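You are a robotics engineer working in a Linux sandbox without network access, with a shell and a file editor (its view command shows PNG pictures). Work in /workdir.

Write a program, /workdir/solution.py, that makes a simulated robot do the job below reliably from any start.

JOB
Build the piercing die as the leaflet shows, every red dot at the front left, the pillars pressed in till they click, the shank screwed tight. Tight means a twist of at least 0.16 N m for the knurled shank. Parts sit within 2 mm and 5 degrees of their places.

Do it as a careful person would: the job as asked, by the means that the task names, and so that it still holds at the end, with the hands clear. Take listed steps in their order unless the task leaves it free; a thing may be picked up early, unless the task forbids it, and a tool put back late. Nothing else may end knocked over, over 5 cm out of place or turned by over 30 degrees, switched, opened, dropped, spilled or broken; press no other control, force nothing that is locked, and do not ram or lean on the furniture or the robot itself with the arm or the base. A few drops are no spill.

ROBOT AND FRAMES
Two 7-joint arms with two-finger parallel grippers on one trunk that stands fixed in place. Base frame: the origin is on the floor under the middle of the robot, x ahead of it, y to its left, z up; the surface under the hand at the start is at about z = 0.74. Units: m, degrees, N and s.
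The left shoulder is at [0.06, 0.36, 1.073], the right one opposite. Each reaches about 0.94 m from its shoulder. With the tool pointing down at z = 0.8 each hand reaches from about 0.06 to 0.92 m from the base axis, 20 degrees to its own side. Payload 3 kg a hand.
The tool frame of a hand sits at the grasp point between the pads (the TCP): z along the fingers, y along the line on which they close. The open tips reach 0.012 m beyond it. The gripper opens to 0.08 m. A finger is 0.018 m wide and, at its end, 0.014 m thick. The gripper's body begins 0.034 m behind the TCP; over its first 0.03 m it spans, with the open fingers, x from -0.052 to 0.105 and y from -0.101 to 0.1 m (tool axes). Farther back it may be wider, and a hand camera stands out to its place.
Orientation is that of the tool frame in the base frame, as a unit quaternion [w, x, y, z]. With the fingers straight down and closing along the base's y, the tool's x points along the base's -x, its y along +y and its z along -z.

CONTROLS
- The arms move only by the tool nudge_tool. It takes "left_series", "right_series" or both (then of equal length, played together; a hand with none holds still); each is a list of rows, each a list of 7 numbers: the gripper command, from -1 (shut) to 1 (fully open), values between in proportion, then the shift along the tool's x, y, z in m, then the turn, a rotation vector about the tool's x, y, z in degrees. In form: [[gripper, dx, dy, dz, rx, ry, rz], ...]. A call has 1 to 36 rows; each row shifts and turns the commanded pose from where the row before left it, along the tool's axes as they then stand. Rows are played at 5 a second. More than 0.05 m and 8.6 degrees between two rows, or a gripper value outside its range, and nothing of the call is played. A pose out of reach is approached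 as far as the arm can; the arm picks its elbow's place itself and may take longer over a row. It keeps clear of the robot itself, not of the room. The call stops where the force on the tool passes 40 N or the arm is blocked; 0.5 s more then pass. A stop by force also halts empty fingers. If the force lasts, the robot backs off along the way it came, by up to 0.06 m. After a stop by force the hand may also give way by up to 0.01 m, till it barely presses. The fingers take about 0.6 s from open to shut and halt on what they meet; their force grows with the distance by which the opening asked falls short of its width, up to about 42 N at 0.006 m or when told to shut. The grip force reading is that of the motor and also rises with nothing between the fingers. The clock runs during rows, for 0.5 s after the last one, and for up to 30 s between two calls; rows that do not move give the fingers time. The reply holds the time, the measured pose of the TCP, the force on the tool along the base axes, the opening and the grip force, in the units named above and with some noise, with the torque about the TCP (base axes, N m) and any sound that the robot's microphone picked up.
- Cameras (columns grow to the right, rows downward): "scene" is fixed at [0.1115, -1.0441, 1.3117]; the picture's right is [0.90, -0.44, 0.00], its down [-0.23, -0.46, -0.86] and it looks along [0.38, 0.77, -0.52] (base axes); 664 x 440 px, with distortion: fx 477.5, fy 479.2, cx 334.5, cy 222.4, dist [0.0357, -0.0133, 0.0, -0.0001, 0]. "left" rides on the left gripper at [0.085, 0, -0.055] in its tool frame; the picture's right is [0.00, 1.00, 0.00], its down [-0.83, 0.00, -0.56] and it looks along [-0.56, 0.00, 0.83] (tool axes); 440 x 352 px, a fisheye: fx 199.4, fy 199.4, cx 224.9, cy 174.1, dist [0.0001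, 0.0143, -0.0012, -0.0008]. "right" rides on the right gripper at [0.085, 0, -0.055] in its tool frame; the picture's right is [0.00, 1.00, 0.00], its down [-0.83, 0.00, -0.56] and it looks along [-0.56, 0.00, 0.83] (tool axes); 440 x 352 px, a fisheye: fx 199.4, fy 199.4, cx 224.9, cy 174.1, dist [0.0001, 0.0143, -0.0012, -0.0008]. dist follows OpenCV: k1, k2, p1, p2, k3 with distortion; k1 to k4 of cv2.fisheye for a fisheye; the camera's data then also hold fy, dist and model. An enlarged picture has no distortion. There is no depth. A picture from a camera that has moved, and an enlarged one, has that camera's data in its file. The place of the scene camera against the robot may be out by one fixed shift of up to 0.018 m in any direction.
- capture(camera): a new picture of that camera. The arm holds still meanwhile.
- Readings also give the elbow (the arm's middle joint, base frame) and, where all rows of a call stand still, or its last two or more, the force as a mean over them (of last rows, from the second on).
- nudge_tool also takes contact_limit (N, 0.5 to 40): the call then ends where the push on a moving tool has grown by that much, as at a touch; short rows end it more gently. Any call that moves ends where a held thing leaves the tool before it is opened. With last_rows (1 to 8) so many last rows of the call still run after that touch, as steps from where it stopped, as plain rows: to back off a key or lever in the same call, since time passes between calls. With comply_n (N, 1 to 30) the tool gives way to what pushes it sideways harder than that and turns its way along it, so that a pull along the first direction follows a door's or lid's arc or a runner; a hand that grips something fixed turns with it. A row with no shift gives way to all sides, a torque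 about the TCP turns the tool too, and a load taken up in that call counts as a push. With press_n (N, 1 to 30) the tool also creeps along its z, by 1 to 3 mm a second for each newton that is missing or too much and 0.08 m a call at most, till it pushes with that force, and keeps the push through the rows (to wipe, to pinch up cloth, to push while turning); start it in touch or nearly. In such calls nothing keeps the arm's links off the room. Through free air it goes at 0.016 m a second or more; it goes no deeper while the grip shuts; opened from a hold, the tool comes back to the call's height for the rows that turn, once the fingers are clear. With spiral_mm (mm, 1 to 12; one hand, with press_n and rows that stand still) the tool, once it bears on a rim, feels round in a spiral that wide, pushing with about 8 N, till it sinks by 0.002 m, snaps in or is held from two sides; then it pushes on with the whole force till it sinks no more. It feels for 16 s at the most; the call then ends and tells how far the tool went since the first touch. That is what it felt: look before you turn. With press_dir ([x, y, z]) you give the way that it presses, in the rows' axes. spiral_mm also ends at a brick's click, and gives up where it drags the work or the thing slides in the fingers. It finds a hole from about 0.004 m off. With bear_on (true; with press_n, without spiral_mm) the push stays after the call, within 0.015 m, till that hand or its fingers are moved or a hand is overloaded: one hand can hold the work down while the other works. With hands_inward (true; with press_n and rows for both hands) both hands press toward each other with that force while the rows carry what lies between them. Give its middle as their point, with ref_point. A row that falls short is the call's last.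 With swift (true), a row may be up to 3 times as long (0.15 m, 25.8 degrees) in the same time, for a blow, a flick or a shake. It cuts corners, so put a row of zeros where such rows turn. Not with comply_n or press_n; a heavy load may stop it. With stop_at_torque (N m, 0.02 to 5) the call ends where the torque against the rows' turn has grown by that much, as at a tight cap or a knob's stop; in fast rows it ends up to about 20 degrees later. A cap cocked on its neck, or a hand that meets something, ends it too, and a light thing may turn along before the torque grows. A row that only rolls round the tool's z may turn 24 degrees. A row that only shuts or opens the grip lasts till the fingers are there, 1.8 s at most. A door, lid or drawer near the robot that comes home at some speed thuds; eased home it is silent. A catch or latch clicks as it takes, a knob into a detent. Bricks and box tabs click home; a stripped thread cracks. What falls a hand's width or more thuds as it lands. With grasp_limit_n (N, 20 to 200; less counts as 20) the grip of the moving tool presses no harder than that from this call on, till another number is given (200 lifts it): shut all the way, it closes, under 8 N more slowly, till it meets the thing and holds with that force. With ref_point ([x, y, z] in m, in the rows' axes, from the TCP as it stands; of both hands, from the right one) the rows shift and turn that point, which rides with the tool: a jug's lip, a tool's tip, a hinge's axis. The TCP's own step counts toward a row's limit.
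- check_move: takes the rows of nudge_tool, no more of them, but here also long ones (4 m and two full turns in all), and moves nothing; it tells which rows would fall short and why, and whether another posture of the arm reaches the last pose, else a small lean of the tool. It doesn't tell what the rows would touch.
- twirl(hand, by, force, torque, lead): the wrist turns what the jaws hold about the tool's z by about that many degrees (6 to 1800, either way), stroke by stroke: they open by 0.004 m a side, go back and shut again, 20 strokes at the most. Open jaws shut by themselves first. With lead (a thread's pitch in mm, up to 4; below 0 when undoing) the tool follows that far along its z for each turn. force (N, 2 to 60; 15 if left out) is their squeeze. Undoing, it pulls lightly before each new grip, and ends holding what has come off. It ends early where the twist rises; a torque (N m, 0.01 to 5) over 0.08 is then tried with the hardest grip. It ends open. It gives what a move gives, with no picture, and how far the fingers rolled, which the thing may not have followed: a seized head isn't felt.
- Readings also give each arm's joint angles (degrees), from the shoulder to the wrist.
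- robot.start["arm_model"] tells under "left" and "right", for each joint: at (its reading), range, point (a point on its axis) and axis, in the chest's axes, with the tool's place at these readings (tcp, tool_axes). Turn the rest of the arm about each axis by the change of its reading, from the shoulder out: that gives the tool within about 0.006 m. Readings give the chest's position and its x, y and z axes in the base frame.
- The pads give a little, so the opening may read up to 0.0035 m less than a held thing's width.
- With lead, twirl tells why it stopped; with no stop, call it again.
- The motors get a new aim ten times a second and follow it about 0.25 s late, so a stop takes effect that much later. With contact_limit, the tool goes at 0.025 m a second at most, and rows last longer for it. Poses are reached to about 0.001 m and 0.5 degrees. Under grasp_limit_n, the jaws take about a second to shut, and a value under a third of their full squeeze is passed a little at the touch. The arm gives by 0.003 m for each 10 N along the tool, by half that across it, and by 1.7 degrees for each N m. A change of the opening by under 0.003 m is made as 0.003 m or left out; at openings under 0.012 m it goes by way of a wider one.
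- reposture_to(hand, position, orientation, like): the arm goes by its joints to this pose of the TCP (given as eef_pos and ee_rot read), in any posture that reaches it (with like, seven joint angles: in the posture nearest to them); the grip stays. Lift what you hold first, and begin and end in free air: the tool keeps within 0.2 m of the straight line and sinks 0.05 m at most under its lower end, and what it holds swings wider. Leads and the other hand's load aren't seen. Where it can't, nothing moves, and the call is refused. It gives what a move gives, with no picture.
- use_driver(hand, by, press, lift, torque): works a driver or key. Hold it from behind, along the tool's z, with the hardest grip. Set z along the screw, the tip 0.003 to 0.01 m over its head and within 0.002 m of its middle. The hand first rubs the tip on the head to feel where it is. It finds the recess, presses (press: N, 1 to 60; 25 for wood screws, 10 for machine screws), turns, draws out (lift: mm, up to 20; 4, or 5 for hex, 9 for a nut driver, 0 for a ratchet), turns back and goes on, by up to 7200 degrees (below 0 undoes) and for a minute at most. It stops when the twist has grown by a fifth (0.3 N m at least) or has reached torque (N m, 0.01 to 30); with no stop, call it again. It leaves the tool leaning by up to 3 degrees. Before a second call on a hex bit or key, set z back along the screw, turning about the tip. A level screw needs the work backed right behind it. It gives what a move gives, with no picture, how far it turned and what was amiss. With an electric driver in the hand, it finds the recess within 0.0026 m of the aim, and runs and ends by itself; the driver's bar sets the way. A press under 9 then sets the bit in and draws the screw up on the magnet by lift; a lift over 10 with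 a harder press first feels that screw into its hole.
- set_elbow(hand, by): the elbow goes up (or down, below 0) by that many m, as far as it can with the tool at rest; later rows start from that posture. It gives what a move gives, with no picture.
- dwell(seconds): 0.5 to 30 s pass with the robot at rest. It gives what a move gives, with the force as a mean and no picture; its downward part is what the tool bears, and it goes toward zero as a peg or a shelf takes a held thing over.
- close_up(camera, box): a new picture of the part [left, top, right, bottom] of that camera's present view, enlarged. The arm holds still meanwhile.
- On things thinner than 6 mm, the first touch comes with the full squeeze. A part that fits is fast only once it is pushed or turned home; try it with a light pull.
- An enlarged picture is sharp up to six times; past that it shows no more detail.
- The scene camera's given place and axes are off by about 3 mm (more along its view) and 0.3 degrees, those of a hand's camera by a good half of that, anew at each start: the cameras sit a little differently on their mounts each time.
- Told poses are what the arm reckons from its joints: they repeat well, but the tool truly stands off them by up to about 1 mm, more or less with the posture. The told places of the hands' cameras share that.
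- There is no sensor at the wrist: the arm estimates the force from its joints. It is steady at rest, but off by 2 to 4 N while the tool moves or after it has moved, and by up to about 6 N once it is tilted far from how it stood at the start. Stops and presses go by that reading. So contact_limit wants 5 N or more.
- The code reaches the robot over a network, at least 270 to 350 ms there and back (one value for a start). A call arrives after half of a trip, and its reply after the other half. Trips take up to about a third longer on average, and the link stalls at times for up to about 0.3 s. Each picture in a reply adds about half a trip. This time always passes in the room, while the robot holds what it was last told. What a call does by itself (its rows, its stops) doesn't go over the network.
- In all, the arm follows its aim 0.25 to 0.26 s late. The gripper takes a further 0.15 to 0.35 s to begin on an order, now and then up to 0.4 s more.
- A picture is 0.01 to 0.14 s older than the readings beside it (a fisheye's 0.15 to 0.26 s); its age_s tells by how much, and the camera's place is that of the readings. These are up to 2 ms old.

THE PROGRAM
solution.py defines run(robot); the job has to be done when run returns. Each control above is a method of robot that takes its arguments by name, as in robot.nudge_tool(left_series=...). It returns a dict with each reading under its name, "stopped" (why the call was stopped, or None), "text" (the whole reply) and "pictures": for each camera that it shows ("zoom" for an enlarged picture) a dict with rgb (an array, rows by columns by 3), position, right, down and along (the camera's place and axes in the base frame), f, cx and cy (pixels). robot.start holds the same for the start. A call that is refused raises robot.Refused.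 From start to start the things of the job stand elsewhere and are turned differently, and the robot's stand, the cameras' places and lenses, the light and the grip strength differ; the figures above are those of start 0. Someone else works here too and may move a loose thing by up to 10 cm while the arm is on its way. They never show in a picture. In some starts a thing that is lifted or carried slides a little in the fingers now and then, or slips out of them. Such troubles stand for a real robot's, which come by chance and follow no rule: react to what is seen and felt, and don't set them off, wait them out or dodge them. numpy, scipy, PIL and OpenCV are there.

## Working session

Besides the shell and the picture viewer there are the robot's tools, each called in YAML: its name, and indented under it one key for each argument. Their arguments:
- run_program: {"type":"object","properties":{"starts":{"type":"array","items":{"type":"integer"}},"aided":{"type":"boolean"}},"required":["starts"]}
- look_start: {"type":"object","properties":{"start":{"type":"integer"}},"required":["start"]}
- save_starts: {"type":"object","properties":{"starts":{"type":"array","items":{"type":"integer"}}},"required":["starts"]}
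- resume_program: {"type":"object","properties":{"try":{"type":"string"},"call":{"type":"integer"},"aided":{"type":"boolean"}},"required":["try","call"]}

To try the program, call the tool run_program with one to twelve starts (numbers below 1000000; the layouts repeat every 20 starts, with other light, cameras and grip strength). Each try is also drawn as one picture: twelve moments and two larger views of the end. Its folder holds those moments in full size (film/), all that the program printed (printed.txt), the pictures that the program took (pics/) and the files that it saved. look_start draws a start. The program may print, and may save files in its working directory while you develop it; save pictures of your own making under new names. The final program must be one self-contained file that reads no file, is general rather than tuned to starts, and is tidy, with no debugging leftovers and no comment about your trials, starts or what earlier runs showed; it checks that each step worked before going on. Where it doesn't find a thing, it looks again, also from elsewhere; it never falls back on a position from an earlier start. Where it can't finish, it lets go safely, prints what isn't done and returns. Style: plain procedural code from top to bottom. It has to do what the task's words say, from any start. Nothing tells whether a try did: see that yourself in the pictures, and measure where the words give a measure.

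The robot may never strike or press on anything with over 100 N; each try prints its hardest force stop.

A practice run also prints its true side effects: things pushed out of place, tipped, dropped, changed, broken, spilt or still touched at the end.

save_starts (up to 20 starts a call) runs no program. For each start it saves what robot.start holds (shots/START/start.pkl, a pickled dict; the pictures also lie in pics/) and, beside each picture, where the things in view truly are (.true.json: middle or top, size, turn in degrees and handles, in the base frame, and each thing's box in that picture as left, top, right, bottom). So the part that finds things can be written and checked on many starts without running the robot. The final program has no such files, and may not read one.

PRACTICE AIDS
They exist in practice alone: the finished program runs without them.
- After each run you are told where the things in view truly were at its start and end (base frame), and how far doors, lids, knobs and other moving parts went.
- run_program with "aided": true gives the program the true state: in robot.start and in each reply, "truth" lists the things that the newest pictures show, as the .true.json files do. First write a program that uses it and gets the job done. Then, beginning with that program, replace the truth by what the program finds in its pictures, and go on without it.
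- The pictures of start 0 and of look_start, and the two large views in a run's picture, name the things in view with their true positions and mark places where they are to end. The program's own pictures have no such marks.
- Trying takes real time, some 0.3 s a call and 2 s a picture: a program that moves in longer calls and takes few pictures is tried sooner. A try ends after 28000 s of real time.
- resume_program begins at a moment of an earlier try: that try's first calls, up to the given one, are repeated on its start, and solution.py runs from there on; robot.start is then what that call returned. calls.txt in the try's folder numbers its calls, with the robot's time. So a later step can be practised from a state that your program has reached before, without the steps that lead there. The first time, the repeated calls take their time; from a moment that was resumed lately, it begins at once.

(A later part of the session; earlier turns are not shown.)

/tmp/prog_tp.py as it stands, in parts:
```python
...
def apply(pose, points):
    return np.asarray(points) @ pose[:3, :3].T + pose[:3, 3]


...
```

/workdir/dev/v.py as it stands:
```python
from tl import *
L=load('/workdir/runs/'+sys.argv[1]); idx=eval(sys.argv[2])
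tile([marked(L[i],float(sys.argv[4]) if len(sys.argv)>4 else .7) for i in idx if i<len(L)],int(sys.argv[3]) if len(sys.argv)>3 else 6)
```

run_program:
  starts: [0,1,3]

```text
start 0: the program ran to its end; ended at 728 s after 387 calls; force stops 0; side effects: none; picture: runs/014_start0/film.png
truly, at the start (base frame, m): dowel middle [0.565, 0.013, 0.775], turned -90.0 degrees; stop collar middle [0.423, 0.256, 0.755], turned 135.0 degrees; pillar spring middle [0.63, -0.477, 0.756], turned -127.0 degrees; dowel middle [0.565, -0.033, 0.775], turned -90.0 degrees; stop collar middle [0.392, -0.059, 0.755], turned 1.0 degrees; pillar spring middle [0.43, -0.678, 0.756], turned 24.0 degrees; small die button middle [0.387, -0.338, 0.753], turned -46.0 degrees; small punch middle [0.598, -0.692, 0.768], turned -162.0 degrees; medium die button middle [0.342, -0.349, 0.753], turned 123.0 degrees; medium punch middle [0.518, -0.39, 0.768], turned 0.0 degrees; large die button middle [0.321, -0.561, 0.753], turned -2.0 degrees; large punch middle [0.322, -0.263, 0.768], turned -40.0 degrees; die block middle [0.376, -0.145, 0.748], turned -164.0 degrees; stripper plate middle [0.377, 0.058, 0.744], turned 139.0 degrees; punch plate middle [0.385, -0.494, 0.745], turned -85.0 degrees; upper die shoe middle [0.462, -0.488, 0.756], turned -90.0 degrees
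truly, at the end (base frame, m): dowel middle [0.537, -0.286, 0.766], turned -15.0 degrees; stop collar middle [0.526, -0.164, 0.779], turned 106.0 degrees; pillar spring middle [0.711, -0.446, 0.756], turned -130.0 degrees; dowel middle [0.511, -0.196, 0.766], turned -105.0 degrees; stop collar middle [0.525, -0.316, 0.779], turned -45.0 degrees; pillar spring middle [0.401, -0.651, 0.755], turned 45.0 degrees; small die button middle [0.526, -0.216, 0.777], turned -61.0 degrees; small punch middle [0.598, -0.692, 0.768], turned -162.0 degrees; medium die button middle [0.526, -0.24, 0.777], turned 108.0 degrees; medium punch middle [0.518, -0.39, 0.768], turned 0.0 degrees; large punch middle [0.322, -0.263, 0.768], turned -40.0 degrees; die block middle [0.526, -0.24, 0.772], turned -90.0 degrees; stripper plate middle [0.526, -0.24, 0.798], turned -90.0 degrees; punch plate middle [0.385, -0.494, 0.745], turned -85.0 degrees; upper die shoe middle [0.462, -0.488, 0.756], turned -90.0 degrees; guide pillar middle [0.525, -0.164, 0.811], turned -105.0 degrees
 ,    0.  ,    0.01]))]
('spring', -76, 0, 62, 136) right cost 1.2 grip [ 0.  0. 32.] pitch -0 yaws -45 30 spare 9.000000000000002 fall 12.0 t=636 pic 159
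  hover 0.23 [-5.14  4.62 -0.11  0.    0.   -0.  ]
Trying again, as the spring is not where it was.
   at 643.1 pic 160 [array([ 400.64, -650.57,  739.89,    0.  ,    0.  ,    0.01])]
  search [] [('spring', array([ 397.95, -645.55,  740.  ,    0.  ,    0.  ,   -0.  ]))]
('spring', -76, 0, 62, 136) right cost 1.2 grip [ 0.  0. 32.] pitch -0 yaws -45 30 spare 9.000000000000002 fall 12.0 t=651 pic 162
  hover 0.24 [-7.99  5.43 -0.    0.    0.    0.  ]
Trying again, as the spring is not where it was.
   at 657.7 pic 163 [array([ 389.96, -640.12,  740.  ,    0.  ,    0.  ,   -0.  ])]
  search [] [('spring', array([ 397.43, -644.84,  740.  ,    0.  ,    0.  ,   -0.  ]))]
('spring', -76, 0, 62, 136) right cost 1.2 grip [ 0.  0. 32.] pitch -0 yaws -45 30 spare 9.000000000000002 fall 12.0 t=665 pic 165
  hover 0.24 [-7.49  4.66 -0.08  0.    0.    0.  ]
Trying again, as the spring is not where it was.
   at 672.6 pic 166 [array([ 389.94, -640.17,  739.92,    0.  ,    0.  ,   -0.  ])]
  search [] [('spring', array([ 397.34, -645.61,  740.  ,    0.  ,    0.  ,   -0.  ]))]
('spring', -76, 0, 62, 136) right cost 1.2 grip [ 0.  0. 32.] pitch -0 yaws -45 30 spare 9.000000000000002 fall 12.0 t=680 pic 168
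  hover 0.23 [-7.48  5.39  0.01  0.    0.    0.  ]
Trying again, as the spring is not where it was.
   at 687.5 pic 169 [array([ 389.86, -640.22,  740.01,    0.  ,    0.  ,   -0.  ])]
  search [] [('spring', array([ 397.39, -645.66,  740.  ,    0.  ,    0.  ,    0.  ]))]
('spring', -76, 0, 62, 136) right cost 1.2 grip [ 0.  0. 32.] pitch -0 yaws -45 30 spare 9.000000000000002 fall 12.0 t=695 pic 171
  hover 0.23 [-7.63  5.35 -0.05  0.    0.    0.  ]
Trying again, as the spring is not where it was.
   at 702.6 pic 172 [array([ 389.77, -640.31,  739.95,    0.  ,    0.  ,    0.  ])]
  search [] [('spring', array([ 398.21, -644.99,  740.  ,    0.  ,    0.  ,    0.  ]))]
('spring', -76, 0, 62, 136) right cost 1.2 grip [ 0.  0. 32.] pitch -0 yaws -45 30 spare 9.000000000000002 fall 12.0 t=710 pic 174
  hover 0.26 [-7.92  4.64 -0.04  0.    0.    0.  ]
  neighbour punch plate 0.75 [-0.1   0.06]
  near 0.25 [-9.18  4.37 -0.14  0.    0.    0.  ]
Trying again, as the spring is not where it was.
   at 722.1 pic 177 [array([ 389.02, -640.61,  739.86,    0.  ,    0.  ,    0.  ])]
TROUBLE the spring could not be brought to its place

start 1: the program ran to its end; ended at 522 s after 229 calls; force stops 0; side effects: none; picture: runs/014_start1/film.png
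truly, at the start (base frame, m): dowel middle [0.615, 0.063, 0.775], turned -90.0 degrees; stop collar middle [0.7, -0.014, 0.755], turned -149.0 degrees; pillar spring middle [0.703, -0.68, 0.756], turned 122.0 degrees; dowel middle [0.615, 0.017, 0.775], turned -90.0 degrees; stop collar middle [0.612, 0.343, 0.755], turned 58.0 degrees; pillar spring middle [0.792, -0.473, 0.756], turned 80.0 degrees; small die button middle [0.473, -0.171, 0.753], turned 93.0 degrees; small punch middle [0.681, -0.062, 0.768], turned -172.0 degrees; medium die button middle [0.37, -0.497, 0.753], turned 87.0 degrees; medium punch middle [0.676, -0.155, 0.768], turned -177.0 degrees; large die button middle [0.45, -0.215, 0.753], turned -49.0 degrees; large punch middle [0.367, -0.446, 0.768], turned 114.0 degrees; die block middle [0.546, 0.039, 0.748], turned 93.0 degrees; stripper plate middle [0.415, -0.034, 0.744], turned -98.0 degrees; punch plate middle [0.425, -0.463, 0.745], turned -92.0 degrees; upper die shoe middle [0.51, -0.425, 0.756], turned -98.0 degrees
truly, at the end (base frame, m): dowel middle [0.586, -0.236, 0.766], turned -15.0 degrees; stop collar middle [0.504, 0.23, 0.755], turned -119.0 degrees; pillar spring middle [0.703, -0.68, 0.756], turned 122.0 degrees; dowel middle [0.56, -0.146, 0.766], turned -90.0 degrees; stop collar middle [0.612, 0.343, 0.755], turned 58.0 degrees; pillar spring middle [0.792, -0.473, 0.756], turned 80.0 degrees; small die button middle [0.473, -0.171, 0.753], turned 93.0 degrees; small punch middle [0.524, 0.17, 0.768], turned -157.0 degrees; medium die button middle [0.37, -0.497, 0.753], turned 87.0 degrees; medium punch middle [0.676, -0.155, 0.768], turned -177.0 degrees; large die button middle [0.45, -0.215, 0.753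], turned -49.0 degrees; large punch middle [0.367, -0.446, 0.768], turned 114.0 degrees; die block middle [0.546, 0.039, 0.748], turned 93.0 degrees; stripper plate middle [0.404, 0.141, 0.744], turned -90.0 degrees; punch plate middle [0.425, -0.463, 0.745], turned -92.0 degrees; upper die shoe middle [0.51, -0.425, 0.756], turned -98.0 degrees
r right cost 0.7 grip [  0.    0.  122.1] pitch -8 yaws 45 45 spare 9.000000000000002 fall 0.0 t=305 pic 70
  hover 0.61 [-1.91 -0.52  0.01  0.    0.    0.  ]
  near 0.43 [-1.72 -0.6  -0.1   0.    0.    0.  ]
  hold 0.64 [-0.27 -0.44  0.03 -0.06 -0.2   0.01] 0.018
  hold 0.66 [ 0.02 -0.01  0.01 -0.02 -0.1   0.  ] 0.018
aside pillar right cost 0.0 grip [  0.   0. 122.] pitch -0 yaws 45 45 spare 9.000000000000002 fall 0.0 t=345 pic 75
  hover 0.53 [-1.03  1.79 -0.92 -0.   -0.   -0.  ]
  neighbour stripper plate 0.56 [-2.55 -2.07]
  near 0.56 [-0.76  1.8  -1.36 -0.   -0.   -0.  ]
  hold 0.6 [ 0.08 -0.47  0.15 -0.08 -0.35  0.  ] 0.018
  hold 0.66 [-0.04 -0.02  0.06 -0.    0.06 -0.  ] 0.018
aside pillar right cost 0.0 grip [  0.   0. 122.] pitch -0 yaws 45 45 spare 9.000000000000002 fall 0.0 t=380 pic 80
  hover 0.52 [-0.2   0.28 -0.89  0.    0.    0.  ]
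  neighbour die block 0.66 [0.23 0.5 ]
  neighbour stripper plate 0.55 [-1.56 -1.89]
  near 0.48 [ 0.24  0.39 -1.73  0.    0.    0.  ]
  hold 0.58 [ 0.11 -0.47 -0.2  -0.02 -0.22 -0.  ] 0.018
  hold 0.67 [ 0.07 -0.02 -0.05 -0.02 -0.03  0.  ] 0.018
aside collar right cost 0.0 grip [ 0.  0. 32.] pitch -0 yaws 30 45 spare 9.000000000000002 fall 0.0 t=414 pic 85
  hover 0.52 [-0.65 -0.84 -0.36  0.    0.   -0.  ]
  neighbour small punch 0.44 [-0.8  -1.38]
  near 0.41 [-0.81 -0.9   0.23  0.    0.   -0.  ]
  hold 0.59 [-0.36 -0.46  0.24 -0.02  0.23  0.  ] 0.0295
  hold 0.62 [ 0.03 -0.   -0.02 -0.11  0.09  0.  ] 0.0295
      450.8 right {'contact_limit': 8} err [0.3 0.3 2. ] F [-0.2, -0.3, 0.8] T [0.05, -0.02, 0.02] w 0.0295 stopped in row 13 (right hand): F changed by as much as was  {}
aside collar right cost 0.0 grip [ 0.  0. 32.] pitch -0 yaws 45 60 spare 9.000000000000002 fall 0.0 t=454 pic 90
  hover 0.67 [ 0.5   0.48 -0.47  0.    0.    0.  ]
  neighbour die block 0.66 [-0.91  0.76]
  neighbour stripper plate 0.56 [-0.36 -1.69]
  near 0.58 [ 0.39  0.49 -0.21  0.    0.    0.  ]
  hold 0.59 [-0.44 -0.49 -0.27 -0.    0.21 -0.  ] 0.0295
  hold 0.61 [ 0.11 -0.05  0.01 -0.02  0.17  0.  ] 0.0295
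aside small punch right cost 0.0 grip [ 0.  0. 60.] pitch -0 yaws 30 45 spare 9.000000000000002 fall 0.0 t=486 pic 95
  hover 0.58 [-0.88 -1.16  0.06  0.    0.    0.  ]
  neighbour medium punch 0.58 [-0.68 -1.12]
  near 0.52 [-1.09 -1.31  0.51  0.    0.    0.  ]
  hold 0.44 [-0.13 -0.31 -0.01 -0.28  0.02  0.  ] 0.0143
  hold 0.58 [-0.1  -0.11  0.07 -0.28 -0.02  0.  ] 0.0143
TROUBLE the die block could not be brought to its place

start 3: the program ran to its end; ended at 965 s after 444 calls; force stops 0; side effects: pd punch medium is still touched; picture: runs/014_start3/film.png
truly, at the start (base frame, m): dowel middle [0.665, -0.037, 0.775], turned -90.0 degrees; stop collar middle [0.546, 0.102, 0.755], turned 42.0 degrees; pillar spring middle [0.468, -0.465, 0.756], turned -61.0 degrees; dowel middle [0.665, -0.083, 0.775], turned -90.0 degrees; stop collar middle [0.712, 0.141, 0.755], turned -79.0 degrees; pillar spring middle [0.504, -0.399, 0.756], turned 58.0 degrees; small die button middle [0.411, -0.03, 0.753], turned -68.0 degrees; small punch middle [0.456, -0.374, 0.768], turned -13.0 degrees; medium die button middle [0.444, -0.233, 0.753], turned 52.0 degrees; medium punch middle [0.545, -0.645, 0.768], turned 128.0 degrees; large die button middle [0.469, -0.076, 0.753], turned 165.0 degrees; large punch middle [0.75, -0.391, 0.768], turned 26.0 degrees; die block middle [0.542, -0.023, 0.748], turned -111.0 degrees; stripper plate middle [0.547, 0.212, 0.744], turned -176.0 degrees; punch plate middle [0.681, -0.816, 0.745], turned 156.0 degrees; upper die shoe middle [0.798, -0.631, 0.756], turned 71.0 degrees
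truly, at the end (base frame, m): dowel middle [0.636, -0.336, 0.766], turned -33.0 degrees; stop collar middle [0.625, -0.214, 0.779], turned 12.0 degrees; pillar spring middle [0.547, -0.24, 0.755], turned 0.0 degrees; dowel middle [0.61, -0.246, 0.766], turned -107.0 degrees; stop collar middle [0.625, -0.366, 0.779], turned -107.0 degrees; pillar spring middle [0.625, -0.213, 0.873], turned 86.0 degrees; small die button middle [0.626, -0.265, 0.777], turned -97.0 degrees; small punch middle [0.417, -0.201, 0.746], turned -74.0 degrees; medium die button middle [0.626, -0.289, 0.777], turned 130.0 degrees; medium punch middle [0.621, -0.287, 0.985], turned -100.0 degrees; large die button middle [0.626, -0.314, 0.777], turned -134.0 degrees; large punch middle [0.75, -0.391, 0.768], turned 26.0 degrees; die block middle [0.626, -0.289, 0.772], turned -90.0 degrees; stripper plate middle [0.625, -0.289, 0.864], turned -90.0 degrees; punch plate middle [0.631, -0.272, 0.892], turned -92.0 degrees; upper die shoe middle [0.798, -0.631, 0.756], turned 71.0 degrees
nged by as much as was a {}
  in True [ 1.14 -0.27 53.7 ] -2 46
      881.5 right {'contact_limit': 16} err [ 0.5  0.4 55.7] F [-0.1, -0.2, -0.2] T [0.05, -0.1, 0.06] w 0.0148 stopped in row 3 (right hand): F changed by as much as was a {}
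  in True [ 1.12 -0.05 53.7 ] -2 46
      898.9 right {'press_n': 8, 'spiral_mm': 4, 'press_dir': [-0.00777397566863887, -0.011048199581870208, 0.999908747130608]} err [ 1.1  0.1 -0.5] F [-0.7, 0.6, 8.8] T [0.42, 0.02, 0.04] w 0.0148  {}
  spiral [ 1.86 -0.72 53.2 ] 0.0, -210.0]
the right tool went since the first touch: [0.0015, 0.0004, -0.0004]
chest position: [-0.0002, 0.0002, 1.073]
chest axes: [[1.0, 0.0, 0.0002], [0.0, 1.0, -0.0002], [-0.0002, 0.0002, 1.0]]
      900.5 right {'contact_limit': 20} err [-0.  -0.7 55.1] F [-0.5, -0.9, 3.6] T [0.23, -0.15, 0.02] w 0.0148 stopped in row 4 (right hand): F changed by as much as was a {}
  in True [-0.29  0.16 53.11] -2 46
      917.8 right {'press_n': 8, 'spiral_mm': 4, 'press_dir': [-0.0013346175160527858, -0.006186477579111879, 0.9999799729450837]} err [-1.6  1.8  0.1] F [-0.8, -2.8, 7.2] T [0.14, 0.03, -0.09] w 0.0148  {}
  spiral [-0.17  2.18 53.21] z of: [160.0, -210.0]
the right tool went since the first touch: [-0.001, 0.0018, -0.0001]
chest position: [-0.0002, -0.0, 1.073]
chest axes: [[1.0, 0.0, 0.0002], [0.0, 1.0, 0.0], [-0.0002, 0.0, 1.0]]
      919.4 right {'contact_limit': 20} err [ 0.5  0.1 55.4] F [-0.7, -0.1, 2.7] T [-0.05, -0.01, -0.14] w 0.0148 stopped in row 4 (right hand): F changed by as much as was a {}
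  in True [ 0.65 -0.34 53.4 ] -2 46
      936.4 right {'press_n': 8, 'spiral_mm': 4, 'press_dir': [-0.0013346175160525537, -0.0061864775791114586, 0.9999799729450832]} err [-0.9  0.6 -0.3] F [-1.4, -3.1, 7.2] T [0.13, -0.01, 0.02] w 0.0148  {}
  spiral [ 0.23  0.82 53.1 ]  of: [160.0, -210.0]
the right tool went since the first touch: [-0.0007, 0.0008, -0.0002]
chest position: [-0.0002, -0.0, 1.073]
chest axes: [[1.0, 0.0, 0.0002], [0.0, 1.0, 0.0], [-0.0002, 0.0, 1.0]]
  went False
  after 0.09 [ 0.06 -0.09 24.68]
('medium punch', 0, 0, 58, 104) right cost 0.3 grip [ 0.  0. 60.] pitch -0 yaws -30 90 spare 9.000000000000002 fall 0.0 t=943 pic 187
  hover 0.46 [-1.12 -0.73 -0.03  0.    0.    0.  ]
  near 0.43 [-1.14 -1.03  0.27  0.    0.    0.  ]
  hold 0.59 [-0.54  0.63 -0.34 -0.04  0.09  0.  ] 0.0168
Trying again, as the right hand was stopped on its way: it fell short.
   at 963.6 pic 190 []
TROUBLE the medium punch could not be brought to its place
```

```bash
cd /workdir; cat /tmp/tp.txt; grep -v "^  hold\|^  near\|^  die\|neighbour\|^  hover" runs/014_start0/printed.txt | cut -c1-190 | sed -n 1,62p
```

```text
1 die block aside ('pillar', 'right cost 0.0 grip [  0.   0. 122.] pitch -0 yaws 45 -30 spare 9.000000000000002 fall 0.0')
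1 die block aside ('stripper plate', 'right cost 0.1 grip [ 0.   0.  13.5] pitch -0 yaws 82 90 spare 9.000000000000002 fall 0.0')
1 die block aside ('pillar', 'right cost 0.6 grip [  0.    0.  122.1] pitch -8 yaws 45 45 spare 9.000000000000002 fall 0.0')
1 die block aside ('pillar', 'right cost 0.0 grip [  0.   0. 122.] pitch -0 yaws 45 30 spare 9.000000000000002 fall 0.0')
1 die block [0.55 0.04] None
1 punch plate aside ('large punch', 'right cost 2.5 grip [ 0.   0.  60.5] pitch 16 yaws -21 45 spare 9.000000000000002 fall 0.0')
1 time 109
2 time 46
3 time 52
4 time 38
5 time 41
6 time 75
7 collar [0.85 0.22] left cost 10.9 grip [ 0.   0.  32.4] pitch -40 yaws -21 -45 spare 9.000000000000002 fall 45.0
7 time 59
8 time 57
9 time 54
10 die block [ 0.59 -0.04] right cost 9.7 grip [33.  0. 15.] pitch -0 yaws 107 -90 spare 5.5 fall 0.0
10 time 36
11 time 42
12 collar [0.82 0.2 ] left cost 10.9 grip [ 0.   0.  32.4] pitch -40 yaws -36 -45 spare 9.000000000000002 fall 45.0
12 stripper plate aside ('stripper plate', 'left cost 1.4 grip [ 0.   0.  13.5] pitch -0 yaws -167 -90 spare 9.000000000000002 fall 0.0')
12 time 62
13 time 47
14 time 47
15 time 37
16 time 41
17 time 33
18 die block aside ('pillar', 'right cost 0.0 grip [  0.   0. 122.] pitch -0 yaws 45 45 spare 9.000000000000002 fall 0.0')
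18 die block aside ('pillar', 'right cost 0.0 grip [  0.   0. 122.] pitch -0 yaws 45 30 spare 9.000000000000002 fall 0.0')
18 die block aside ('collar', 'right cost 0.0 grip [ 0.  0. 32.] pitch -0 yaws 29 -30 spare 9.000000000000002 fall 0.0')
18 die block aside ('stripper plate', 'right cost 0.2 grip [ 0.   0.  13.5] pitch -0 yaws 81 -0 spare 9.000000000000002 fall 0.0')
18 die block [0.8  0.09] None
18 time 86
19 time 53
left lean 0 score 0.52 [ 0.14 -0.48  0.95 -0.07  0.02  0.07] [ 525.17 -240.49  740.      0.      0.    -89.95]
right lean 0 score 0.59 [ 1.67 -0.31  1.5  -0.02  0.08 -0.04] [ 525.48 -238.95  740.     -0.     -0.    -90.11]
stock [] [('lower shoe', [0.525, -0.239], 0.63), ('leaflet', [0.72, -0.233], np.float32(0.87)), ('punch plate', [0.386, -0.494], 0.69), ('die block', [0.376, -0.145], 0.65), ('stripper plate
('dowel', -44, -15, 12, 24) right cost 0.8 grip [ 0.  0. 29.] pitch -0 yaws 30 15 spare 9.000000000000002 fall 0.0 t=148 pic 40
  in False [ 0.08 -0.04  0.18] -2 12
  went True
  after 0.63 [ 0.19 -0.06  0.37]
('dowel', 46, 11, 12, 24) right cost 1.6 grip [ 0.  0. 29.] pitch -0 yaws -60 15 spare 9.000000000000002 fall 0.0 t=191 pic 50
      219.7 right {'contact_limit': 12} err [-1.  -0.1  2.6] F [-1.1, 0.7, 1.3] T [-0.13, -0.17, 0.06] w 0.0108 stopped in row 4 (right hand): F changed by as much as was a {}
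  in True [-0.95  0.27  0.63] -2 12
  went True
  after 0.59 [ 0.1   0.33 -0.41]
('die block', 0, 0, 24, 40) right cost 0.9 grip [ 0.   0.  16.1] pitch 8 yaws 16 90 spare 9.000000000000002 fall 0.0 t=225 pic 60
      252.7 right {'contact_limit': 12} err [-0.7 -0.1  2.2] F [-1.5, -1.7, -4.7] T [0.01, -0.25, 0.08] w 0.054 stopped in row 5 (right hand): F changed by as much as was a {}
  in True [ 0.09 -0.75  0.25] -2 16
  went True
  after 0.67 [-0.64  0.78  0.06]
('small button', -24, 0, 24, 40) left cost 2.0 grip [ 0.  0. 30.] pitch -0 yaws -30 -45 spare 9.000000000000002 fall 0.0 t=259 pic 70
      295.5 left {'contact_limit': 12} err [ 0.  -0.2 16. ] F [-1.4, 0.6, -1.3] T [-0.03, -0.19, 0.1] w 0.0128 stopped in row 4 (left hand): F changed by as much as was as {}
  in True [ 0.03 -0.14 14.05] -2 16
  in False [ 0.23  0.17 -0.15] -2 16
  went True
  after 0.47 [ 0.38  0.45 -0.15]
('medium button', 0, 0, 24, 40) left cost 1.9 grip [ 0.  0. 30.] pitch -0 yaws -75 -90 spare 9.000000000000002 fall 0.0 t=303 pic 80
      328.6 left {'contact_limit': 12} err [-0.2  0.2 16.2] F [-0.4, 0.7, -1.0] T [0.0, -0.06, 0.12] w 0.0156 stopped in row 4 (left hand): F changed by as much as was as {}
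  in True [-0.13 -0.15 14.24] -2 16
  in False [0.01 0.3  0.14] -2 16
  went True
  after 0.43 [ 0.2  -0.01  1.09]
('large button', 25, 0, 24, 40) right cost 2.7 grip [ 0.   0.  30.1] pitch 8 yaws -30 90 spare 9.000000000000002 fall 2.0 t=336 pic 90
  in False [-0.22  0.43  1.59] 2 16
  went True
  after 0.7 [0.18 0.95 0.1 ]
('pillar', -76, 0, 4, 24) right cost 0.0 grip [  0.   0. 122.] pitch -0 yaws 45 30 spare 9.000000000000002 fall 0.0 t=381 pic 100
      409.4 right {'contact_limit': 12} err [ 0.2 -0.   3.5] F [-0.5, -1.7, -0.1] T [0.14, -0.05, -0.1] w 0.018 stopped in row 6 (right hand): F changed by as much as was a {}
  in True [ 0.21 -0.09  1.46] -2 20
  went True
      412.4 right {'press_n': 30, 'press_dir': [0.0059509602041683375, -0.011542894264805786, 0.9999156702765687]} err [-0.9  0.2 -1.3] F [-9.9, -2.9, 27.2] T [-0.2, 0.06, -0.05] w 0.018  {'
  click True [0.23 0.35 0.16]
  after 0.58 [-0.06 -0.16 -0.14]
('pillar', 76, 0, 4, 24) right cost 0.0 grip [  0.   0. 122.] pitch -0 yaws 45 0 spare 9.000000000000002 fall 0.0 t=419 pic 110
      445.9 right {'contact_limit': 12} err [0.7 0.3 4. ] F [-1.3, -0.4, -1.6] T [-0.12, -0.14, 0.03] w 0.018 stopped in row 6 (right hand): F changed by as much as was a {}
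  in True [0.27 0.26 2.01] -2 20
  went True
      449.0 right {'press_n': 30, 'press_dir': [-0.005798219756047265, -0.005144567564921659, 0.9999699565848114]} err [ 0.2 -0.3 -1.1] F [-10.0, -3.6, 28.4] T [-0.09, 0.1, 0.09] w 0.018  {'
  click True [ 0.48 -0.29  0.9 ]
  after 0.53 [ 0.01 -0.99  1.13]
('collar', -76, 0, 24, 136) right cost 2.1 grip [ 0.  0. 32.] pitch -0 yaws 60 30 spare 9.000000000000002 fall 50.0 t=456 pic 120
  in False [ 0.04  0.22 50.1 ] 50 112
  went True
  after 0.57 [-0.18  0.26 -0.37]
('collar', 76, 0, 24, 136) right cost 2.1 grip [ 0.  0. 32.] pitch -0 yaws 45 -0 spare 9.000000000000002 fall 50.0 t=507 pic 129
  in False [-0.04 -0.49 49.96] 50 112
  went True
  after 0.6 [ 0.12 -0.57 -0.6 ]
('stripper plate', 0, 0, 54, 136) right cost 2.4 grip [22.   0.  13.5] pitch -0 yaws -41 90 spare 9.000000000000002 fall 0.0 t=548 pic 139
      582.8 right {'contact_limit': 12} err [-0.7 -0.8  2.3] F [-4.8, -3.1, -3.1] T [0.11, 0.11, 0.01] w 0.0496 stopped in row 18 (right hand): F changed by as much as was  {}
  in True [ 0.61 -0.82  0.6 ] -2 82
  went True
  after 0.67 [0.14 0.45 0.29]
('spring', -76, 0, 62, 136) right cost 1.2 grip [ 0.  0. 32.] pitch -0 yaws -15 30 spare 9.000000000000002 fall 12.0 t=589 pic 148
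Trying again, as the spring is not where it was.
```

```bash
cd /workdir; grep -v "neighbour" runs/014_start0/printed.txt | cut -c1-170 | grep -A14 -m1 "^('spring'"; echo; grep -v "^  hold\|^  near\|^  die\|neighbour\|^  hover\|went True\|^chest\|the right tool" runs/014_start3/printed.txt | sed 's/T \[[^]]*\]//; s/stopped in row.*//' | cut -c1-150 | sed -n 4,75p; cd dev; python3 v.py 014_start0 "range(148,160)" 6 .7
```

```text
('spring', -76, 0, 62, 136) right cost 1.2 grip [ 0.  0. 32.] pitch -0 yaws -15 30 spare 9.000000000000002 fall 12.0 t=589 pic 148
  hover 0.4 [-0.36 -0.13 -0.36  0.    0.    0.  ]
  near 0.12 [ 1.09  2.12 -0.39  0.    0.    0.  ]
Trying again, as the spring is not where it was.
   at 602.4 pic 151 [array([ 632.59, -474.6 ,  739.61,    0.  ,    0.  ,    0.08])]
  search [] [('spring', array([ 708.27, -447.77,  740.  ,    0.  ,    0.  ,    0.02]))]
('spring', -76, 0, 62, 136) right cost 1.2 grip [ 0.  0. 32.] pitch -0 yaws -45 30 spare 9.000000000000002 fall 12.0 t=610 pic 153
  hover 0.38 [-0.28 -0.61 -0.1   0.    0.   -0.  ]
  near 0.34 [ 0.12 -0.99 -0.65  0.    0.   -0.  ]
  hold 0.35 [-0.37  0.79 -0.36 -0.   -0.18  0.  ] 0.028
      628.7 right {} err [0.3 0.3 0.2] F [-0.7, -1.3, -0.6] T [0.05, 0.02, -0.24] w 0.0 stopped in row 3 (right hand): the held thing left the tool; {}
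Trying again, as the spring slipped out of the right hand.
   at 628.7 pic 157 [array([ 431.6 , -678.05,  779.91,    0.17,   -0.41,  -45.03])]
  search [] [('spring', array([ 405.77, -655.19,  740.  ,    0.  ,    0.  ,    0.01]))]
('spring', -76, 0, 62, 136) right cost 1.2 grip [ 0.  0. 32.] pitch -0 yaws -45 30 spare 9.000000000000002 fall 12.0 t=636 pic 159

('dowel', -44, -15, 12, 24) right cost 0.8 grip [ 0.  0. 29.] pitch -0 yaws 30 15 spare 9.000000000000002 fall 0.0 t=150 pic 40
  in False [ 0.24 -0.14 -0.07] -2 12
  after 0.48 [-0.14  0.34  0.01]
('dowel', 46, 11, 12, 24) right cost 1.5 grip [ 0.  0. 29.] pitch -0 yaws -60 -0 spare 9.000000000000002 fall 0.0 t=194 pic 50
      222.1 right {'contact_limit': 12} err [-0.4 -0.1  2.4] F [-1.4, 0.3, 1.8]  w 0.0109 
  in True [-0.21 -0.13  0.41] -2 12
  after 0.66 [ 0.22 -0.17  0.29]
('die block', 0, 0, 24, 40) right cost 0.2 grip [ 0.  0. 15.] pitch -0 yaws 69 90 spare 9.000000000000002 fall 0.0 t=228 pic 60
  in False [ 0.08 -0.32  0.53] -2 16
  after 0.68 [-0.54  0.28  0.64]
('small button', -24, 0, 24, 40) right cost 0.0 grip [ 0.  0. 30.] pitch -0 yaws 45 15 spare 9.000000000000002 fall 0.0 t=260 pic 70
  in False [ 0.27 -0.25  0.53] -2 16
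  after 0.63 [ 0.33 -0.16  0.8 ]
('medium button', 0, 0, 24, 40) right cost 0.5 grip [ 0.  0. 30.] pitch -0 yaws 15 90 spare 9.000000000000002 fall 0.0 t=294 pic 80
  in False [-0.37  0.23  0.01] -2 16
  after 0.55 [-0.48  0.37 -0.44]
('large button', 25, 0, 24, 40) right cost 0.2 grip [ 0.  0. 30.] pitch -0 yaws 30 90 spare 9.000000000000002 fall 0.0 t=326 pic 89
  in False [-0.4   0.06 -0.08] -2 16
  after 0.67 [-0.57  0.56 -0.18]
('pillar', -76, 0, 4, 24) right cost 0.0 grip [  0.   0. 122.] pitch -0 yaws 45 15 spare 9.000000000000002 fall 0.0 t=360 pic 98
      387.3 right {'contact_limit': 12} err [0.4 0.5 4.3] F [-0.2, 0.0, -0.2]  w 0.018 
  in True [ 0.58 -0.17  2.33] -2 20
      390.3 right {'press_n': 30, 'press_dir': [0.005471362703060113, 0.009147617081142591, 0.9999431910323248]} err [ 1.1 -0.2 -1.4] F [-6.0, -1.5, 2
  click True [ 2.59 -0.54  0.93]
  after 0.47 [ 0.43 -0.17  0.8 ]
('pillar', 76, 0, 4, 24) right cost 0.0 grip [  0.   0. 122.] pitch -0 yaws 30 0 spare 9.000000000000002 fall 0.0 t=397 pic 108
  in False [-0.14 -0.45  0.61] -2 20
      427.5 right {'press_n': 30, 'press_dir': [-0.0086301360779051, 0.0037469402496724618, 0.99995573961553]} err [ 0.3  0.2 -0.9] F [-8.5, 0.6, 28.2
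  click True [ 0.9  -0.25 -0.3 ]
  after 0.59 [ 0.73  0.14 -0.95]
('collar', -76, 0, 24, 136) right cost 2.1 grip [ 0.  0. 32.] pitch -0 yaws 45 15 spare 9.000000000000002 fall 50.0 t=434 pic 118
  in False [-0.44 -0.39 50.32] 50 112
  after 0.53 [ 0.3  -0.15 -0.45]
('collar', 76, 0, 24, 136) right cost 5.0 grip [ 0.   0.  32.5] pitch -16 yaws 30 0 spare 9.000000000000002 fall 50.0 t=493 pic 128
Trying again, as the collar is not where it was.
   at 513.8 pic 129 [array([721.45, 148.86, 740.01,   0.  ,   0.  ,   0.03])]
  search [] [('collar', array([754.88,  57.33, 740.  ,   0.  ,   0.  ,   0.  ]))]
('collar', 76, 0, 24, 136) right cost 4.2 grip [ 0.   0.  32.5] pitch -16 yaws 30 0 spare 9.000000000000002 fall 50.0 t=532 pic 131
  in False [-0.06  0.07 50.92] 50 112
  after 0.53 [-0.3  -0.29  0.43]
('stripper plate', 0, 0, 54, 136) right cost 2.3 grip [22.   0.  13.5] pitch -0 yaws 4 90 spare 9.000000000000002 fall 0.0 t=592 pic 140
      623.0 right {'contact_limit': 12} err [-0.4 -0.7 73.4] F [-1.8, -1.1, -0.4]  w 0.0498 
  in True [ 0.71 -0.41 71.48] -2 82
      624.5 right {'contact_limit': 16} err [-0.4 -0.6 73.4] F [-2.2, -1.4, -0.7]  w 0.0496 
  in True [ 0.63 -0.43 71.45] -2 82
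      626.1 right {'contact_limit': 20} err [-0.4 -0.6 73.3] F [-2.5, -1.9, -0.1]  w 0.0496 
  in True [ 0.59 -0.43 71.41] -2 82
      627.7 right {'contact_limit': 20} err [-0.4 -0.6 73.3] F [-2.7, -2.5, -1.0]  w 0.0496 
  in True [ 0.57 -0.45 71.44] -2 82
  went False
  after 0.07 [ 0.22 -0.16  1.67]
('spring', -76, 0, 62, 136) right cost 1.2 grip [ 0.  0. 32.] pitch -0 yaws -0 15 spare 9.000000000000002 fall 12.0 t=634 pic 149
      663.3 right {'contact_limit': 12} err [ 0.8  1.3 43.2] F [1.2, -0.1, -0.7]  w 0.0289 
  in True [ 0.94  0.87 55.17] 12 74
      664.9 right {'contact_limit': 16} err [ 0.4  1.  43.3] F [1.3, 0.7, 0.6]  w 0.0289 
  in True [ 0.94  0.81 55.27] 12 74
      666.6 right {'contact_limit': 20} err [ 0.6  1.1 42.9] F [1.4, 0.9, -0.8]  w 0.0289 
  in True [ 0.99  1.01 54.88] 12 74
      668.2 right {'contact_limit': 20} err [ 0.6  0.9 42.9] F [1.2, -0.1, 0.4]  w 0.0287 
  in True [ 1.04  0.61 54.87] 12 74
  went False
  after 0.21 [-0.09  0.41 24.78]
('spring', 76, 0, 62, 136) right cost 1.3 grip [ 0.  0. 32.] pitch -0 yaws -30 0 spare 9.000000000000002 fall 12.0 t=674 pic 159
      700.3 right {'contact_limit': 12} err [ 0.9 -0.7 67.5] F [0.2, 0.0, -0.4]  w 0.0291 
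  in True [ 0.94 -0.64 79.55] 12 74
      701.8 right {'contact_limit': 16} err [ 0.9 -0.2 66.1] F [1.0, 0.0, 0.3]  w 0.0291 
  in True [ 0.94 -0.14 78.15] 12 74
      719.3 right {'press_n': 8, 'spiral_mm': 4, 'press_dir': [-0.00895925070782695, -0.002029329130700284, 0.9999578059348495]} err [-1.4  1.  -0.9] 
  spiral [-0.45  0.79 77.25] 0.0, -240.0]
      721.0 right {'contact_limit': 20} err [ 1.3 -1.2 62.5] F [0.4, -0.1, 3.4]  w 0.0289 
  in True [ 1.42 -1.37 74.55] 12 74
      738.3 right {'press_n': 8, 'spiral_mm': 4, 'press_dir': [-0.0021435834679981646, -0.0017501057507404918, 0.9999961710825581]} err [ 1.2 -4.2  0.
```

View /tmp/a.png

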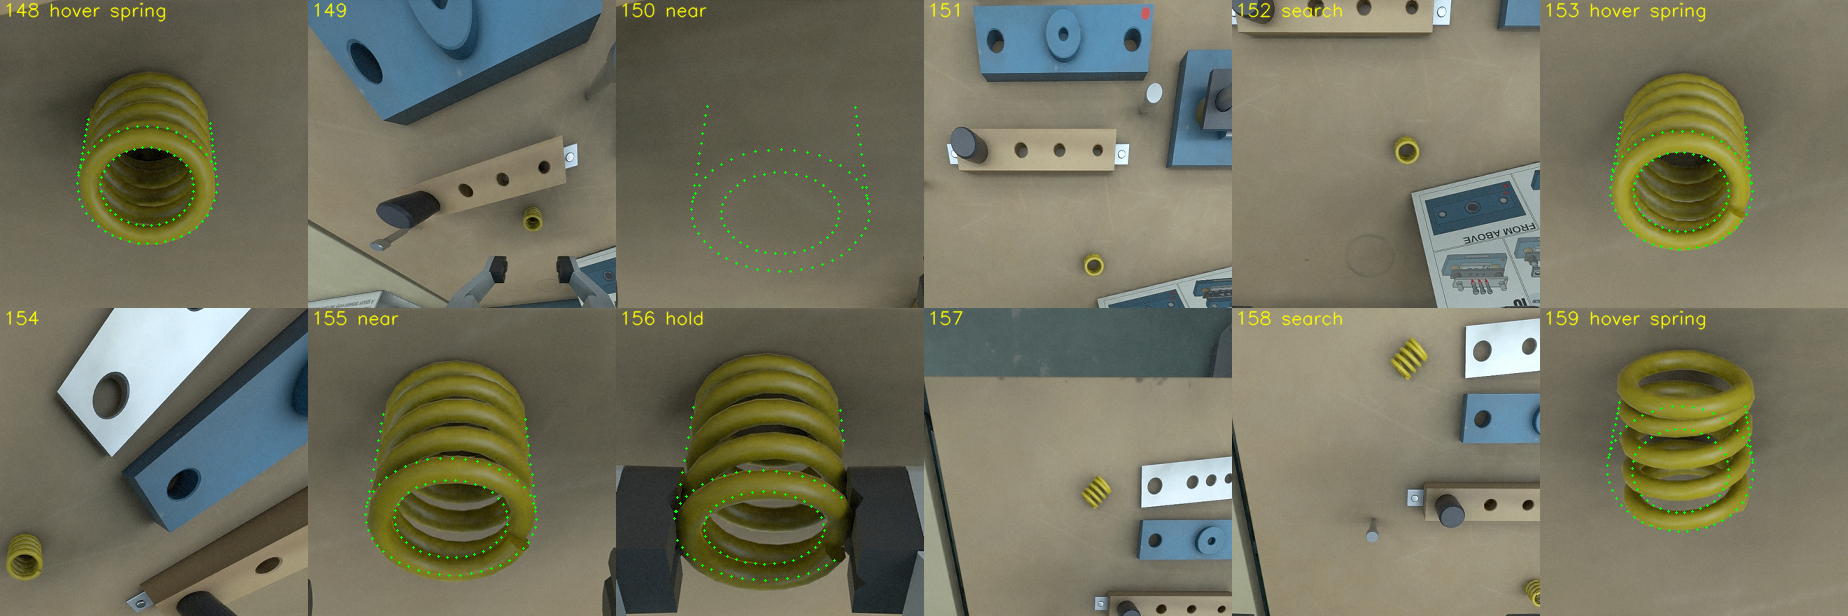

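```bash
cd /workdir; grep -A12 -m1 "^('stripper" runs/014_start3/printed.txt | cut -c1-170; cd dev; python3 v.py 014_start3 "[117,143,144,145,146,147,148,153,154]" 5 .85
```

```text
('stripper plate', 0, 0, 54, 136) right cost 2.3 grip [22.   0.  13.5] pitch -0 yaws 4 90 spare 9.000000000000002 fall 0.0 t=592 pic 140
  hover 0.68 [ 1.17 -0.96  0.96  0.    0.   -0.09]
  near 0.62 [ 1.3  -0.82  0.96  0.    0.   -0.09]
  hold 0.64 [-0.07  0.7   0.25 -0.16 -0.27  0.1 ] 0.0496
  hold 0.71 [-0.02 -0.01  0.06 -0.08  0.01 -0.04] 0.0496
  die 0.59 [-0.25  0.18 -0.    0.    0.   -0.02]
  hold 0.71 [-0.   -0.01  0.   -0.04  0.   -0.01] 0.0496
  die 0.67 [-0.21  0.11  0.05  0.    0.   -0.04]
      623.0 right {'contact_limit': 12} err [-0.4 -0.7 73.4] F [-1.8, -1.1, -0.4] T [-0.11, -0.01, -0.12] w 0.0498 stopped in row 5 (right hand): F changed by as much as 
  in True [ 0.71 -0.41 71.48] -2 82
      624.5 right {'contact_limit': 16} err [-0.4 -0.6 73.4] F [-2.2, -1.4, -0.7] T [-0.01, -0.02, -0.07] w 0.0496 stopped in row 3 (right hand): F changed by as much as 
  in True [ 0.63 -0.43 71.45] -2 82
      626.1 right {'contact_limit': 20} err [-0.4 -0.6 73.3] F [-2.5, -1.9, -0.1] T [0.31, 0.0, 0.07] w 0.0496 stopped in row 3 (right hand): F changed by as much as was 
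```

View /tmp/a.png

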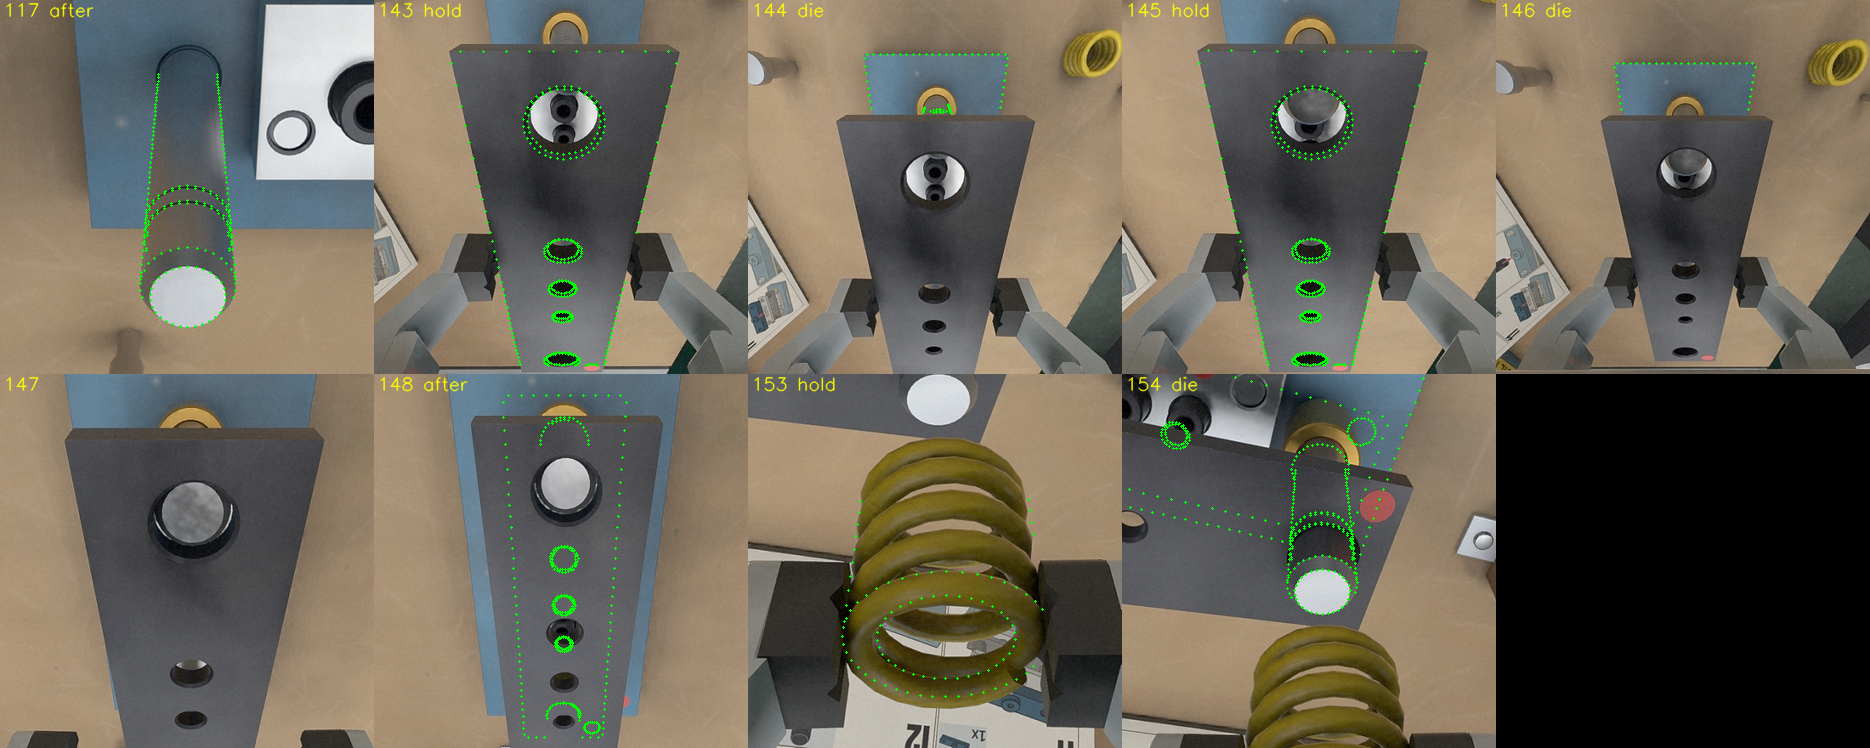

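```bash
cd /workdir; grep -n " 6[12][0-9]\.[0-9] s" runs/014_start3/calls.txt | head -20; grep "^6[12][0-9]\." runs/014_start3/moves.txt | cut -c1-140 | head -6
cat > solution.py <<'E'
import numpy as np
def show(tag,r):
    print(tag,np.round(np.array(r["right_eef_pos"])*1000,1),r["right_ee_rot"],r["right_force"],r["right_torque"],(r["stopped"] or "")[:50],r.get("heard",""))
def run(robot):
    show("start",robot.start)
    for i in range(14):
        show(i,robot.nudge_tool(right_series=[[-1,0,0,0.0013,0,0,0]]))
    robot.close_up(camera="right",box=[140,0,310,200])
    robot.close_up(camera="scene",box=[280,130,440,260])
E
```

```text
312:312 616.0 s nudge_tool
313:313 616.4 s close_up
314:314 616.9 s close_up
315:315 618.8 s nudge_tool
316:316 619.2 s close_up
317:317 619.7 s close_up
318:318 621.0 s nudge_tool
319:319 623.0 s nudge_tool
320:320 624.5 s nudge_tool
321:321 626.1 s nudge_tool
322:322 627.7 s nudge_tool
616.0 right {} err [1.7 0.7 0.3] F [-0.2, 0.9, -6.3] T [-0.08, 0.1, -0.03] w 0.0496  {}
618.8 right {} err [-0.6 -0.6 -0.1] F [-0.3, -0.2, -3.7] T [-0.05, -0.05, 0.12] w 0.0496  {}
621.0 right {} err [-0.1  0.7  0. ] F [-0.7, -0.6, -3.5] T [-0.03, -0.1, 0.13] w 0.0496  {}
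623.0 right {'contact_limit': 12} err [-0.4 -0.7 73.4] F [-1.8, -1.1, -0.4] T [-0.11, -0.01, -0.12] w 0.0498 stopped in row 5 (right hand): 
624.5 right {'contact_limit': 16} err [-0.4 -0.6 73.4] F [-2.2, -1.4, -0.7] T [-0.01, -0.02, -0.07] w 0.0496 stopped in row 3 (right hand): 
626.1 right {'contact_limit': 20} err [-0.4 -0.6 73.3] F [-2.5, -1.9, -0.1] T [0.31, 0.0, 0.07] w 0.0496 stopped in row 3 (right hand): F ch
```

resume_program:
  try: "014_start3"
  call: 318

```text
start 3: the program ran to its end; ended at 637 s after 16 calls; force stops 0; side effects: pd stripper is still touched; picture: runs/015_start3/film.png
truly, at the start (base frame, m): dowel middle [0.665, -0.037, 0.775], turned -90.0 degrees; stop collar middle [0.546, 0.102, 0.755], turned 42.0 degrees; pillar spring middle [0.468, -0.465, 0.756], turned -61.0 degrees; dowel middle [0.665, -0.083, 0.775], turned -90.0 degrees; stop collar middle [0.712, 0.141, 0.755], turned -79.0 degrees; pillar spring middle [0.504, -0.399, 0.756], turned 58.0 degrees; small die button middle [0.411, -0.03, 0.753], turned -68.0 degrees; small punch middle [0.456, -0.374, 0.768], turned -13.0 degrees; medium die button middle [0.444, -0.233, 0.753], turned 52.0 degrees; medium punch middle [0.545, -0.645, 0.768], turned 128.0 degrees; large die button middle [0.469, -0.076, 0.753], turned 165.0 degrees; large punch middle [0.75, -0.391, 0.768], turned 26.0 degrees; die block middle [0.542, -0.023, 0.748], turned -111.0 degrees; stripper plate middle [0.547, 0.212, 0.744], turned -176.0 degrees; punch plate middle [0.681, -0.816, 0.745], turned 156.0 degrees; upper die shoe middle [0.798, -0.631, 0.756], turned 71.0 degrees
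truly, at the end (base frame, m): dowel middle [0.636, -0.336, 0.766], turned -32.0 degrees; stop collar middle [0.625, -0.214, 0.779], turned 12.0 degrees; pillar spring middle [0.468, -0.465, 0.756], turned -61.0 degrees; dowel middle [0.61, -0.246, 0.766], turned -107.0 degrees; stop collar middle [0.625, -0.366, 0.779], turned -107.0 degrees; pillar spring middle [0.504, -0.399, 0.756], turned 58.0 degrees; small die button middle [0.626, -0.265, 0.777], turned -97.0 degrees; small punch middle [0.456, -0.374, 0.768], turned -13.0 degrees; medium die button middle [0.626, -0.289, 0.777], turned 130.0 degrees; medium punch middle [0.545, -0.645, 0.768], turned 128.0 degrees; large die button middle [0.626, -0.314, 0.777], turned -134.0 degrees; large punch middle [0.75, -0.391, 0.768], turned 26.0 degrees; die block middle [0.625, -0.289, 0.772], turned -90.0 degrees; stripper plate middle [0.625, -0.289, 0.866], turned -90.0 degrees; punch plate middle [0.681, -0.816, 0.745], turned 156.0 degrees; upper die shoe middle [0.798, -0.631, 0.756], turned 71.0 degrees
start [ 625.4 -310.5  894.7] [-0.002, 0.71, -0.704, 0.002] [-0.7, -0.6, -3.5] [-0.03, -0.1, 0.13]  
0 [ 625.6 -310.7  892.9] [-0.001, 0.71, -0.704, 0.002] [-0.5, -0.6, -3.4] [0.03, -0.09, 0.13]  
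1 [ 625.7 -310.9  892.4] [-0.002, 0.71, -0.704, 0.002] [-0.5, -0.6, -3.4] [0.0, -0.11, 0.14]  
2 [ 625.7 -310.9  890.7] [-0.002, 0.71, -0.704, 0.002] [-0.2, -0.7, -2.8] [-0.01, -0.15, 0.16]  
3 [ 625.7 -311.4  889.3] [-0.001, 0.71, -0.704, 0.002] [-0.3, -0.4, -3.3] [-0.07, -0.17, 0.14]  
4 [ 625.9 -311.5  889. ] [-0.001, 0.71, -0.705, 0.002] [-1.2, -2.2, -2.2] [-0.17, -0.23, 0.13]  
5 [ 625.8 -311.5  888.9] [-0.001, 0.71, -0.705, 0.002] [-0.8, -3.2, 0.0] [-0.1, -0.22, 0.09]  
6 [ 625.8 -312.   888.2] [-0.002, 0.71, -0.705, 0.002] [-4.1, -4.6, 1.7] [0.04, -0.16, 0.15]  
7 [ 625.8 -312.3  887.8] [-0.001, 0.71, -0.705, 0.001] [-4.4, -4.6, 3.7] [0.14, -0.09, 0.23]  
8 [ 625.6 -312.2  884. ] [0.0, 0.709, -0.705, 0.003] [-3.3, -3.9, -0.1] [-0.17, -0.13, 0.1]  
9 [ 625.7 -312.   882.4] [0.001, 0.709, -0.705, 0.004] [-2.4, -3.3, -1.0] [-0.27, -0.05, 0.08]  
10 [ 625.5 -312.1  880.9] [0.001, 0.708, -0.706, 0.003] [-2.2, -3.7, -0.5] [-0.22, -0.07, 0.05]  
11 [ 625.6 -312.   880.6] [0.001, 0.708, -0.706, 0.003] [-2.7, -3.8, 1.3] [-0.25, -0.09, 0.04]  
12 [ 625.6 -312.   880.4] [0.001, 0.708, -0.706, 0.003] [-3.6, -4.0, 3.6] [-0.25, -0.09, 0.04]  
13 [ 625.6 -312.   880.4] [0.001, 0.708, -0.706, 0.004] [-4.3, -4.1, 5.9] [-0.26, -0.05, 0.02]
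```

```bash
cd /workdir; cat > solution.py <<'E'
import numpy as np
from scipy.spatial.transform import Rotation
def run(robot):
    def pose(r):
        w,x,y,z=r["right_ee_rot"]; return np.array(r["right_eef_pos"])*1000,Rotation.from_quat([x,y,z,w])
    p0,R0=pose(robot.start); cmd=np.zeros(3); out=[]
    def go(tag,d,n=1,rest=0,rz=0,**o):
        r=robot.nudge_tool(right_series=[[-1,*(np.array(d)/n/1000),0,0,rz/n]]*n+[[-1,0,0,0,0,0,0]]*rest,**o)
        cmd[:]+=d; p,R=pose(r)
        e=R0.inv().apply(p-p0)-cmd; F=R0.inv().apply(r["right_force"]); a=np.degrees((R0.inv()*R).as_rotvec())
        out.append(f"{tag} e {e[0]:.1f} {e[1]:.1f} {e[2]:.1f} F {F[0]:.1f} {F[1]:.1f} {F[2]:.1f} a {a[0]:.1f} {a[1]:.1f} {a[2]:.1f}")
    go("up",[0,0,-40],4)
    for i in range(3): go("dn",[0,0,10],2); go("up",[0,0,-10],2)
    for i in range(2): go("zero",[0,0,0],5)
    for i in range(6): go("x.3",[.3,0,0],1)
    for i in range(6): go("dn2",[0,0,2],1)
    for i in range(4): go("x-.5dn3",[-.5,0,3],1)
    for i in range(2): go("up",[0,0,-20],2); go("dn cl",[0,0,20],4,contact_limit=12)
    print("\n".join(out))
E
```

```text
(no output)
```

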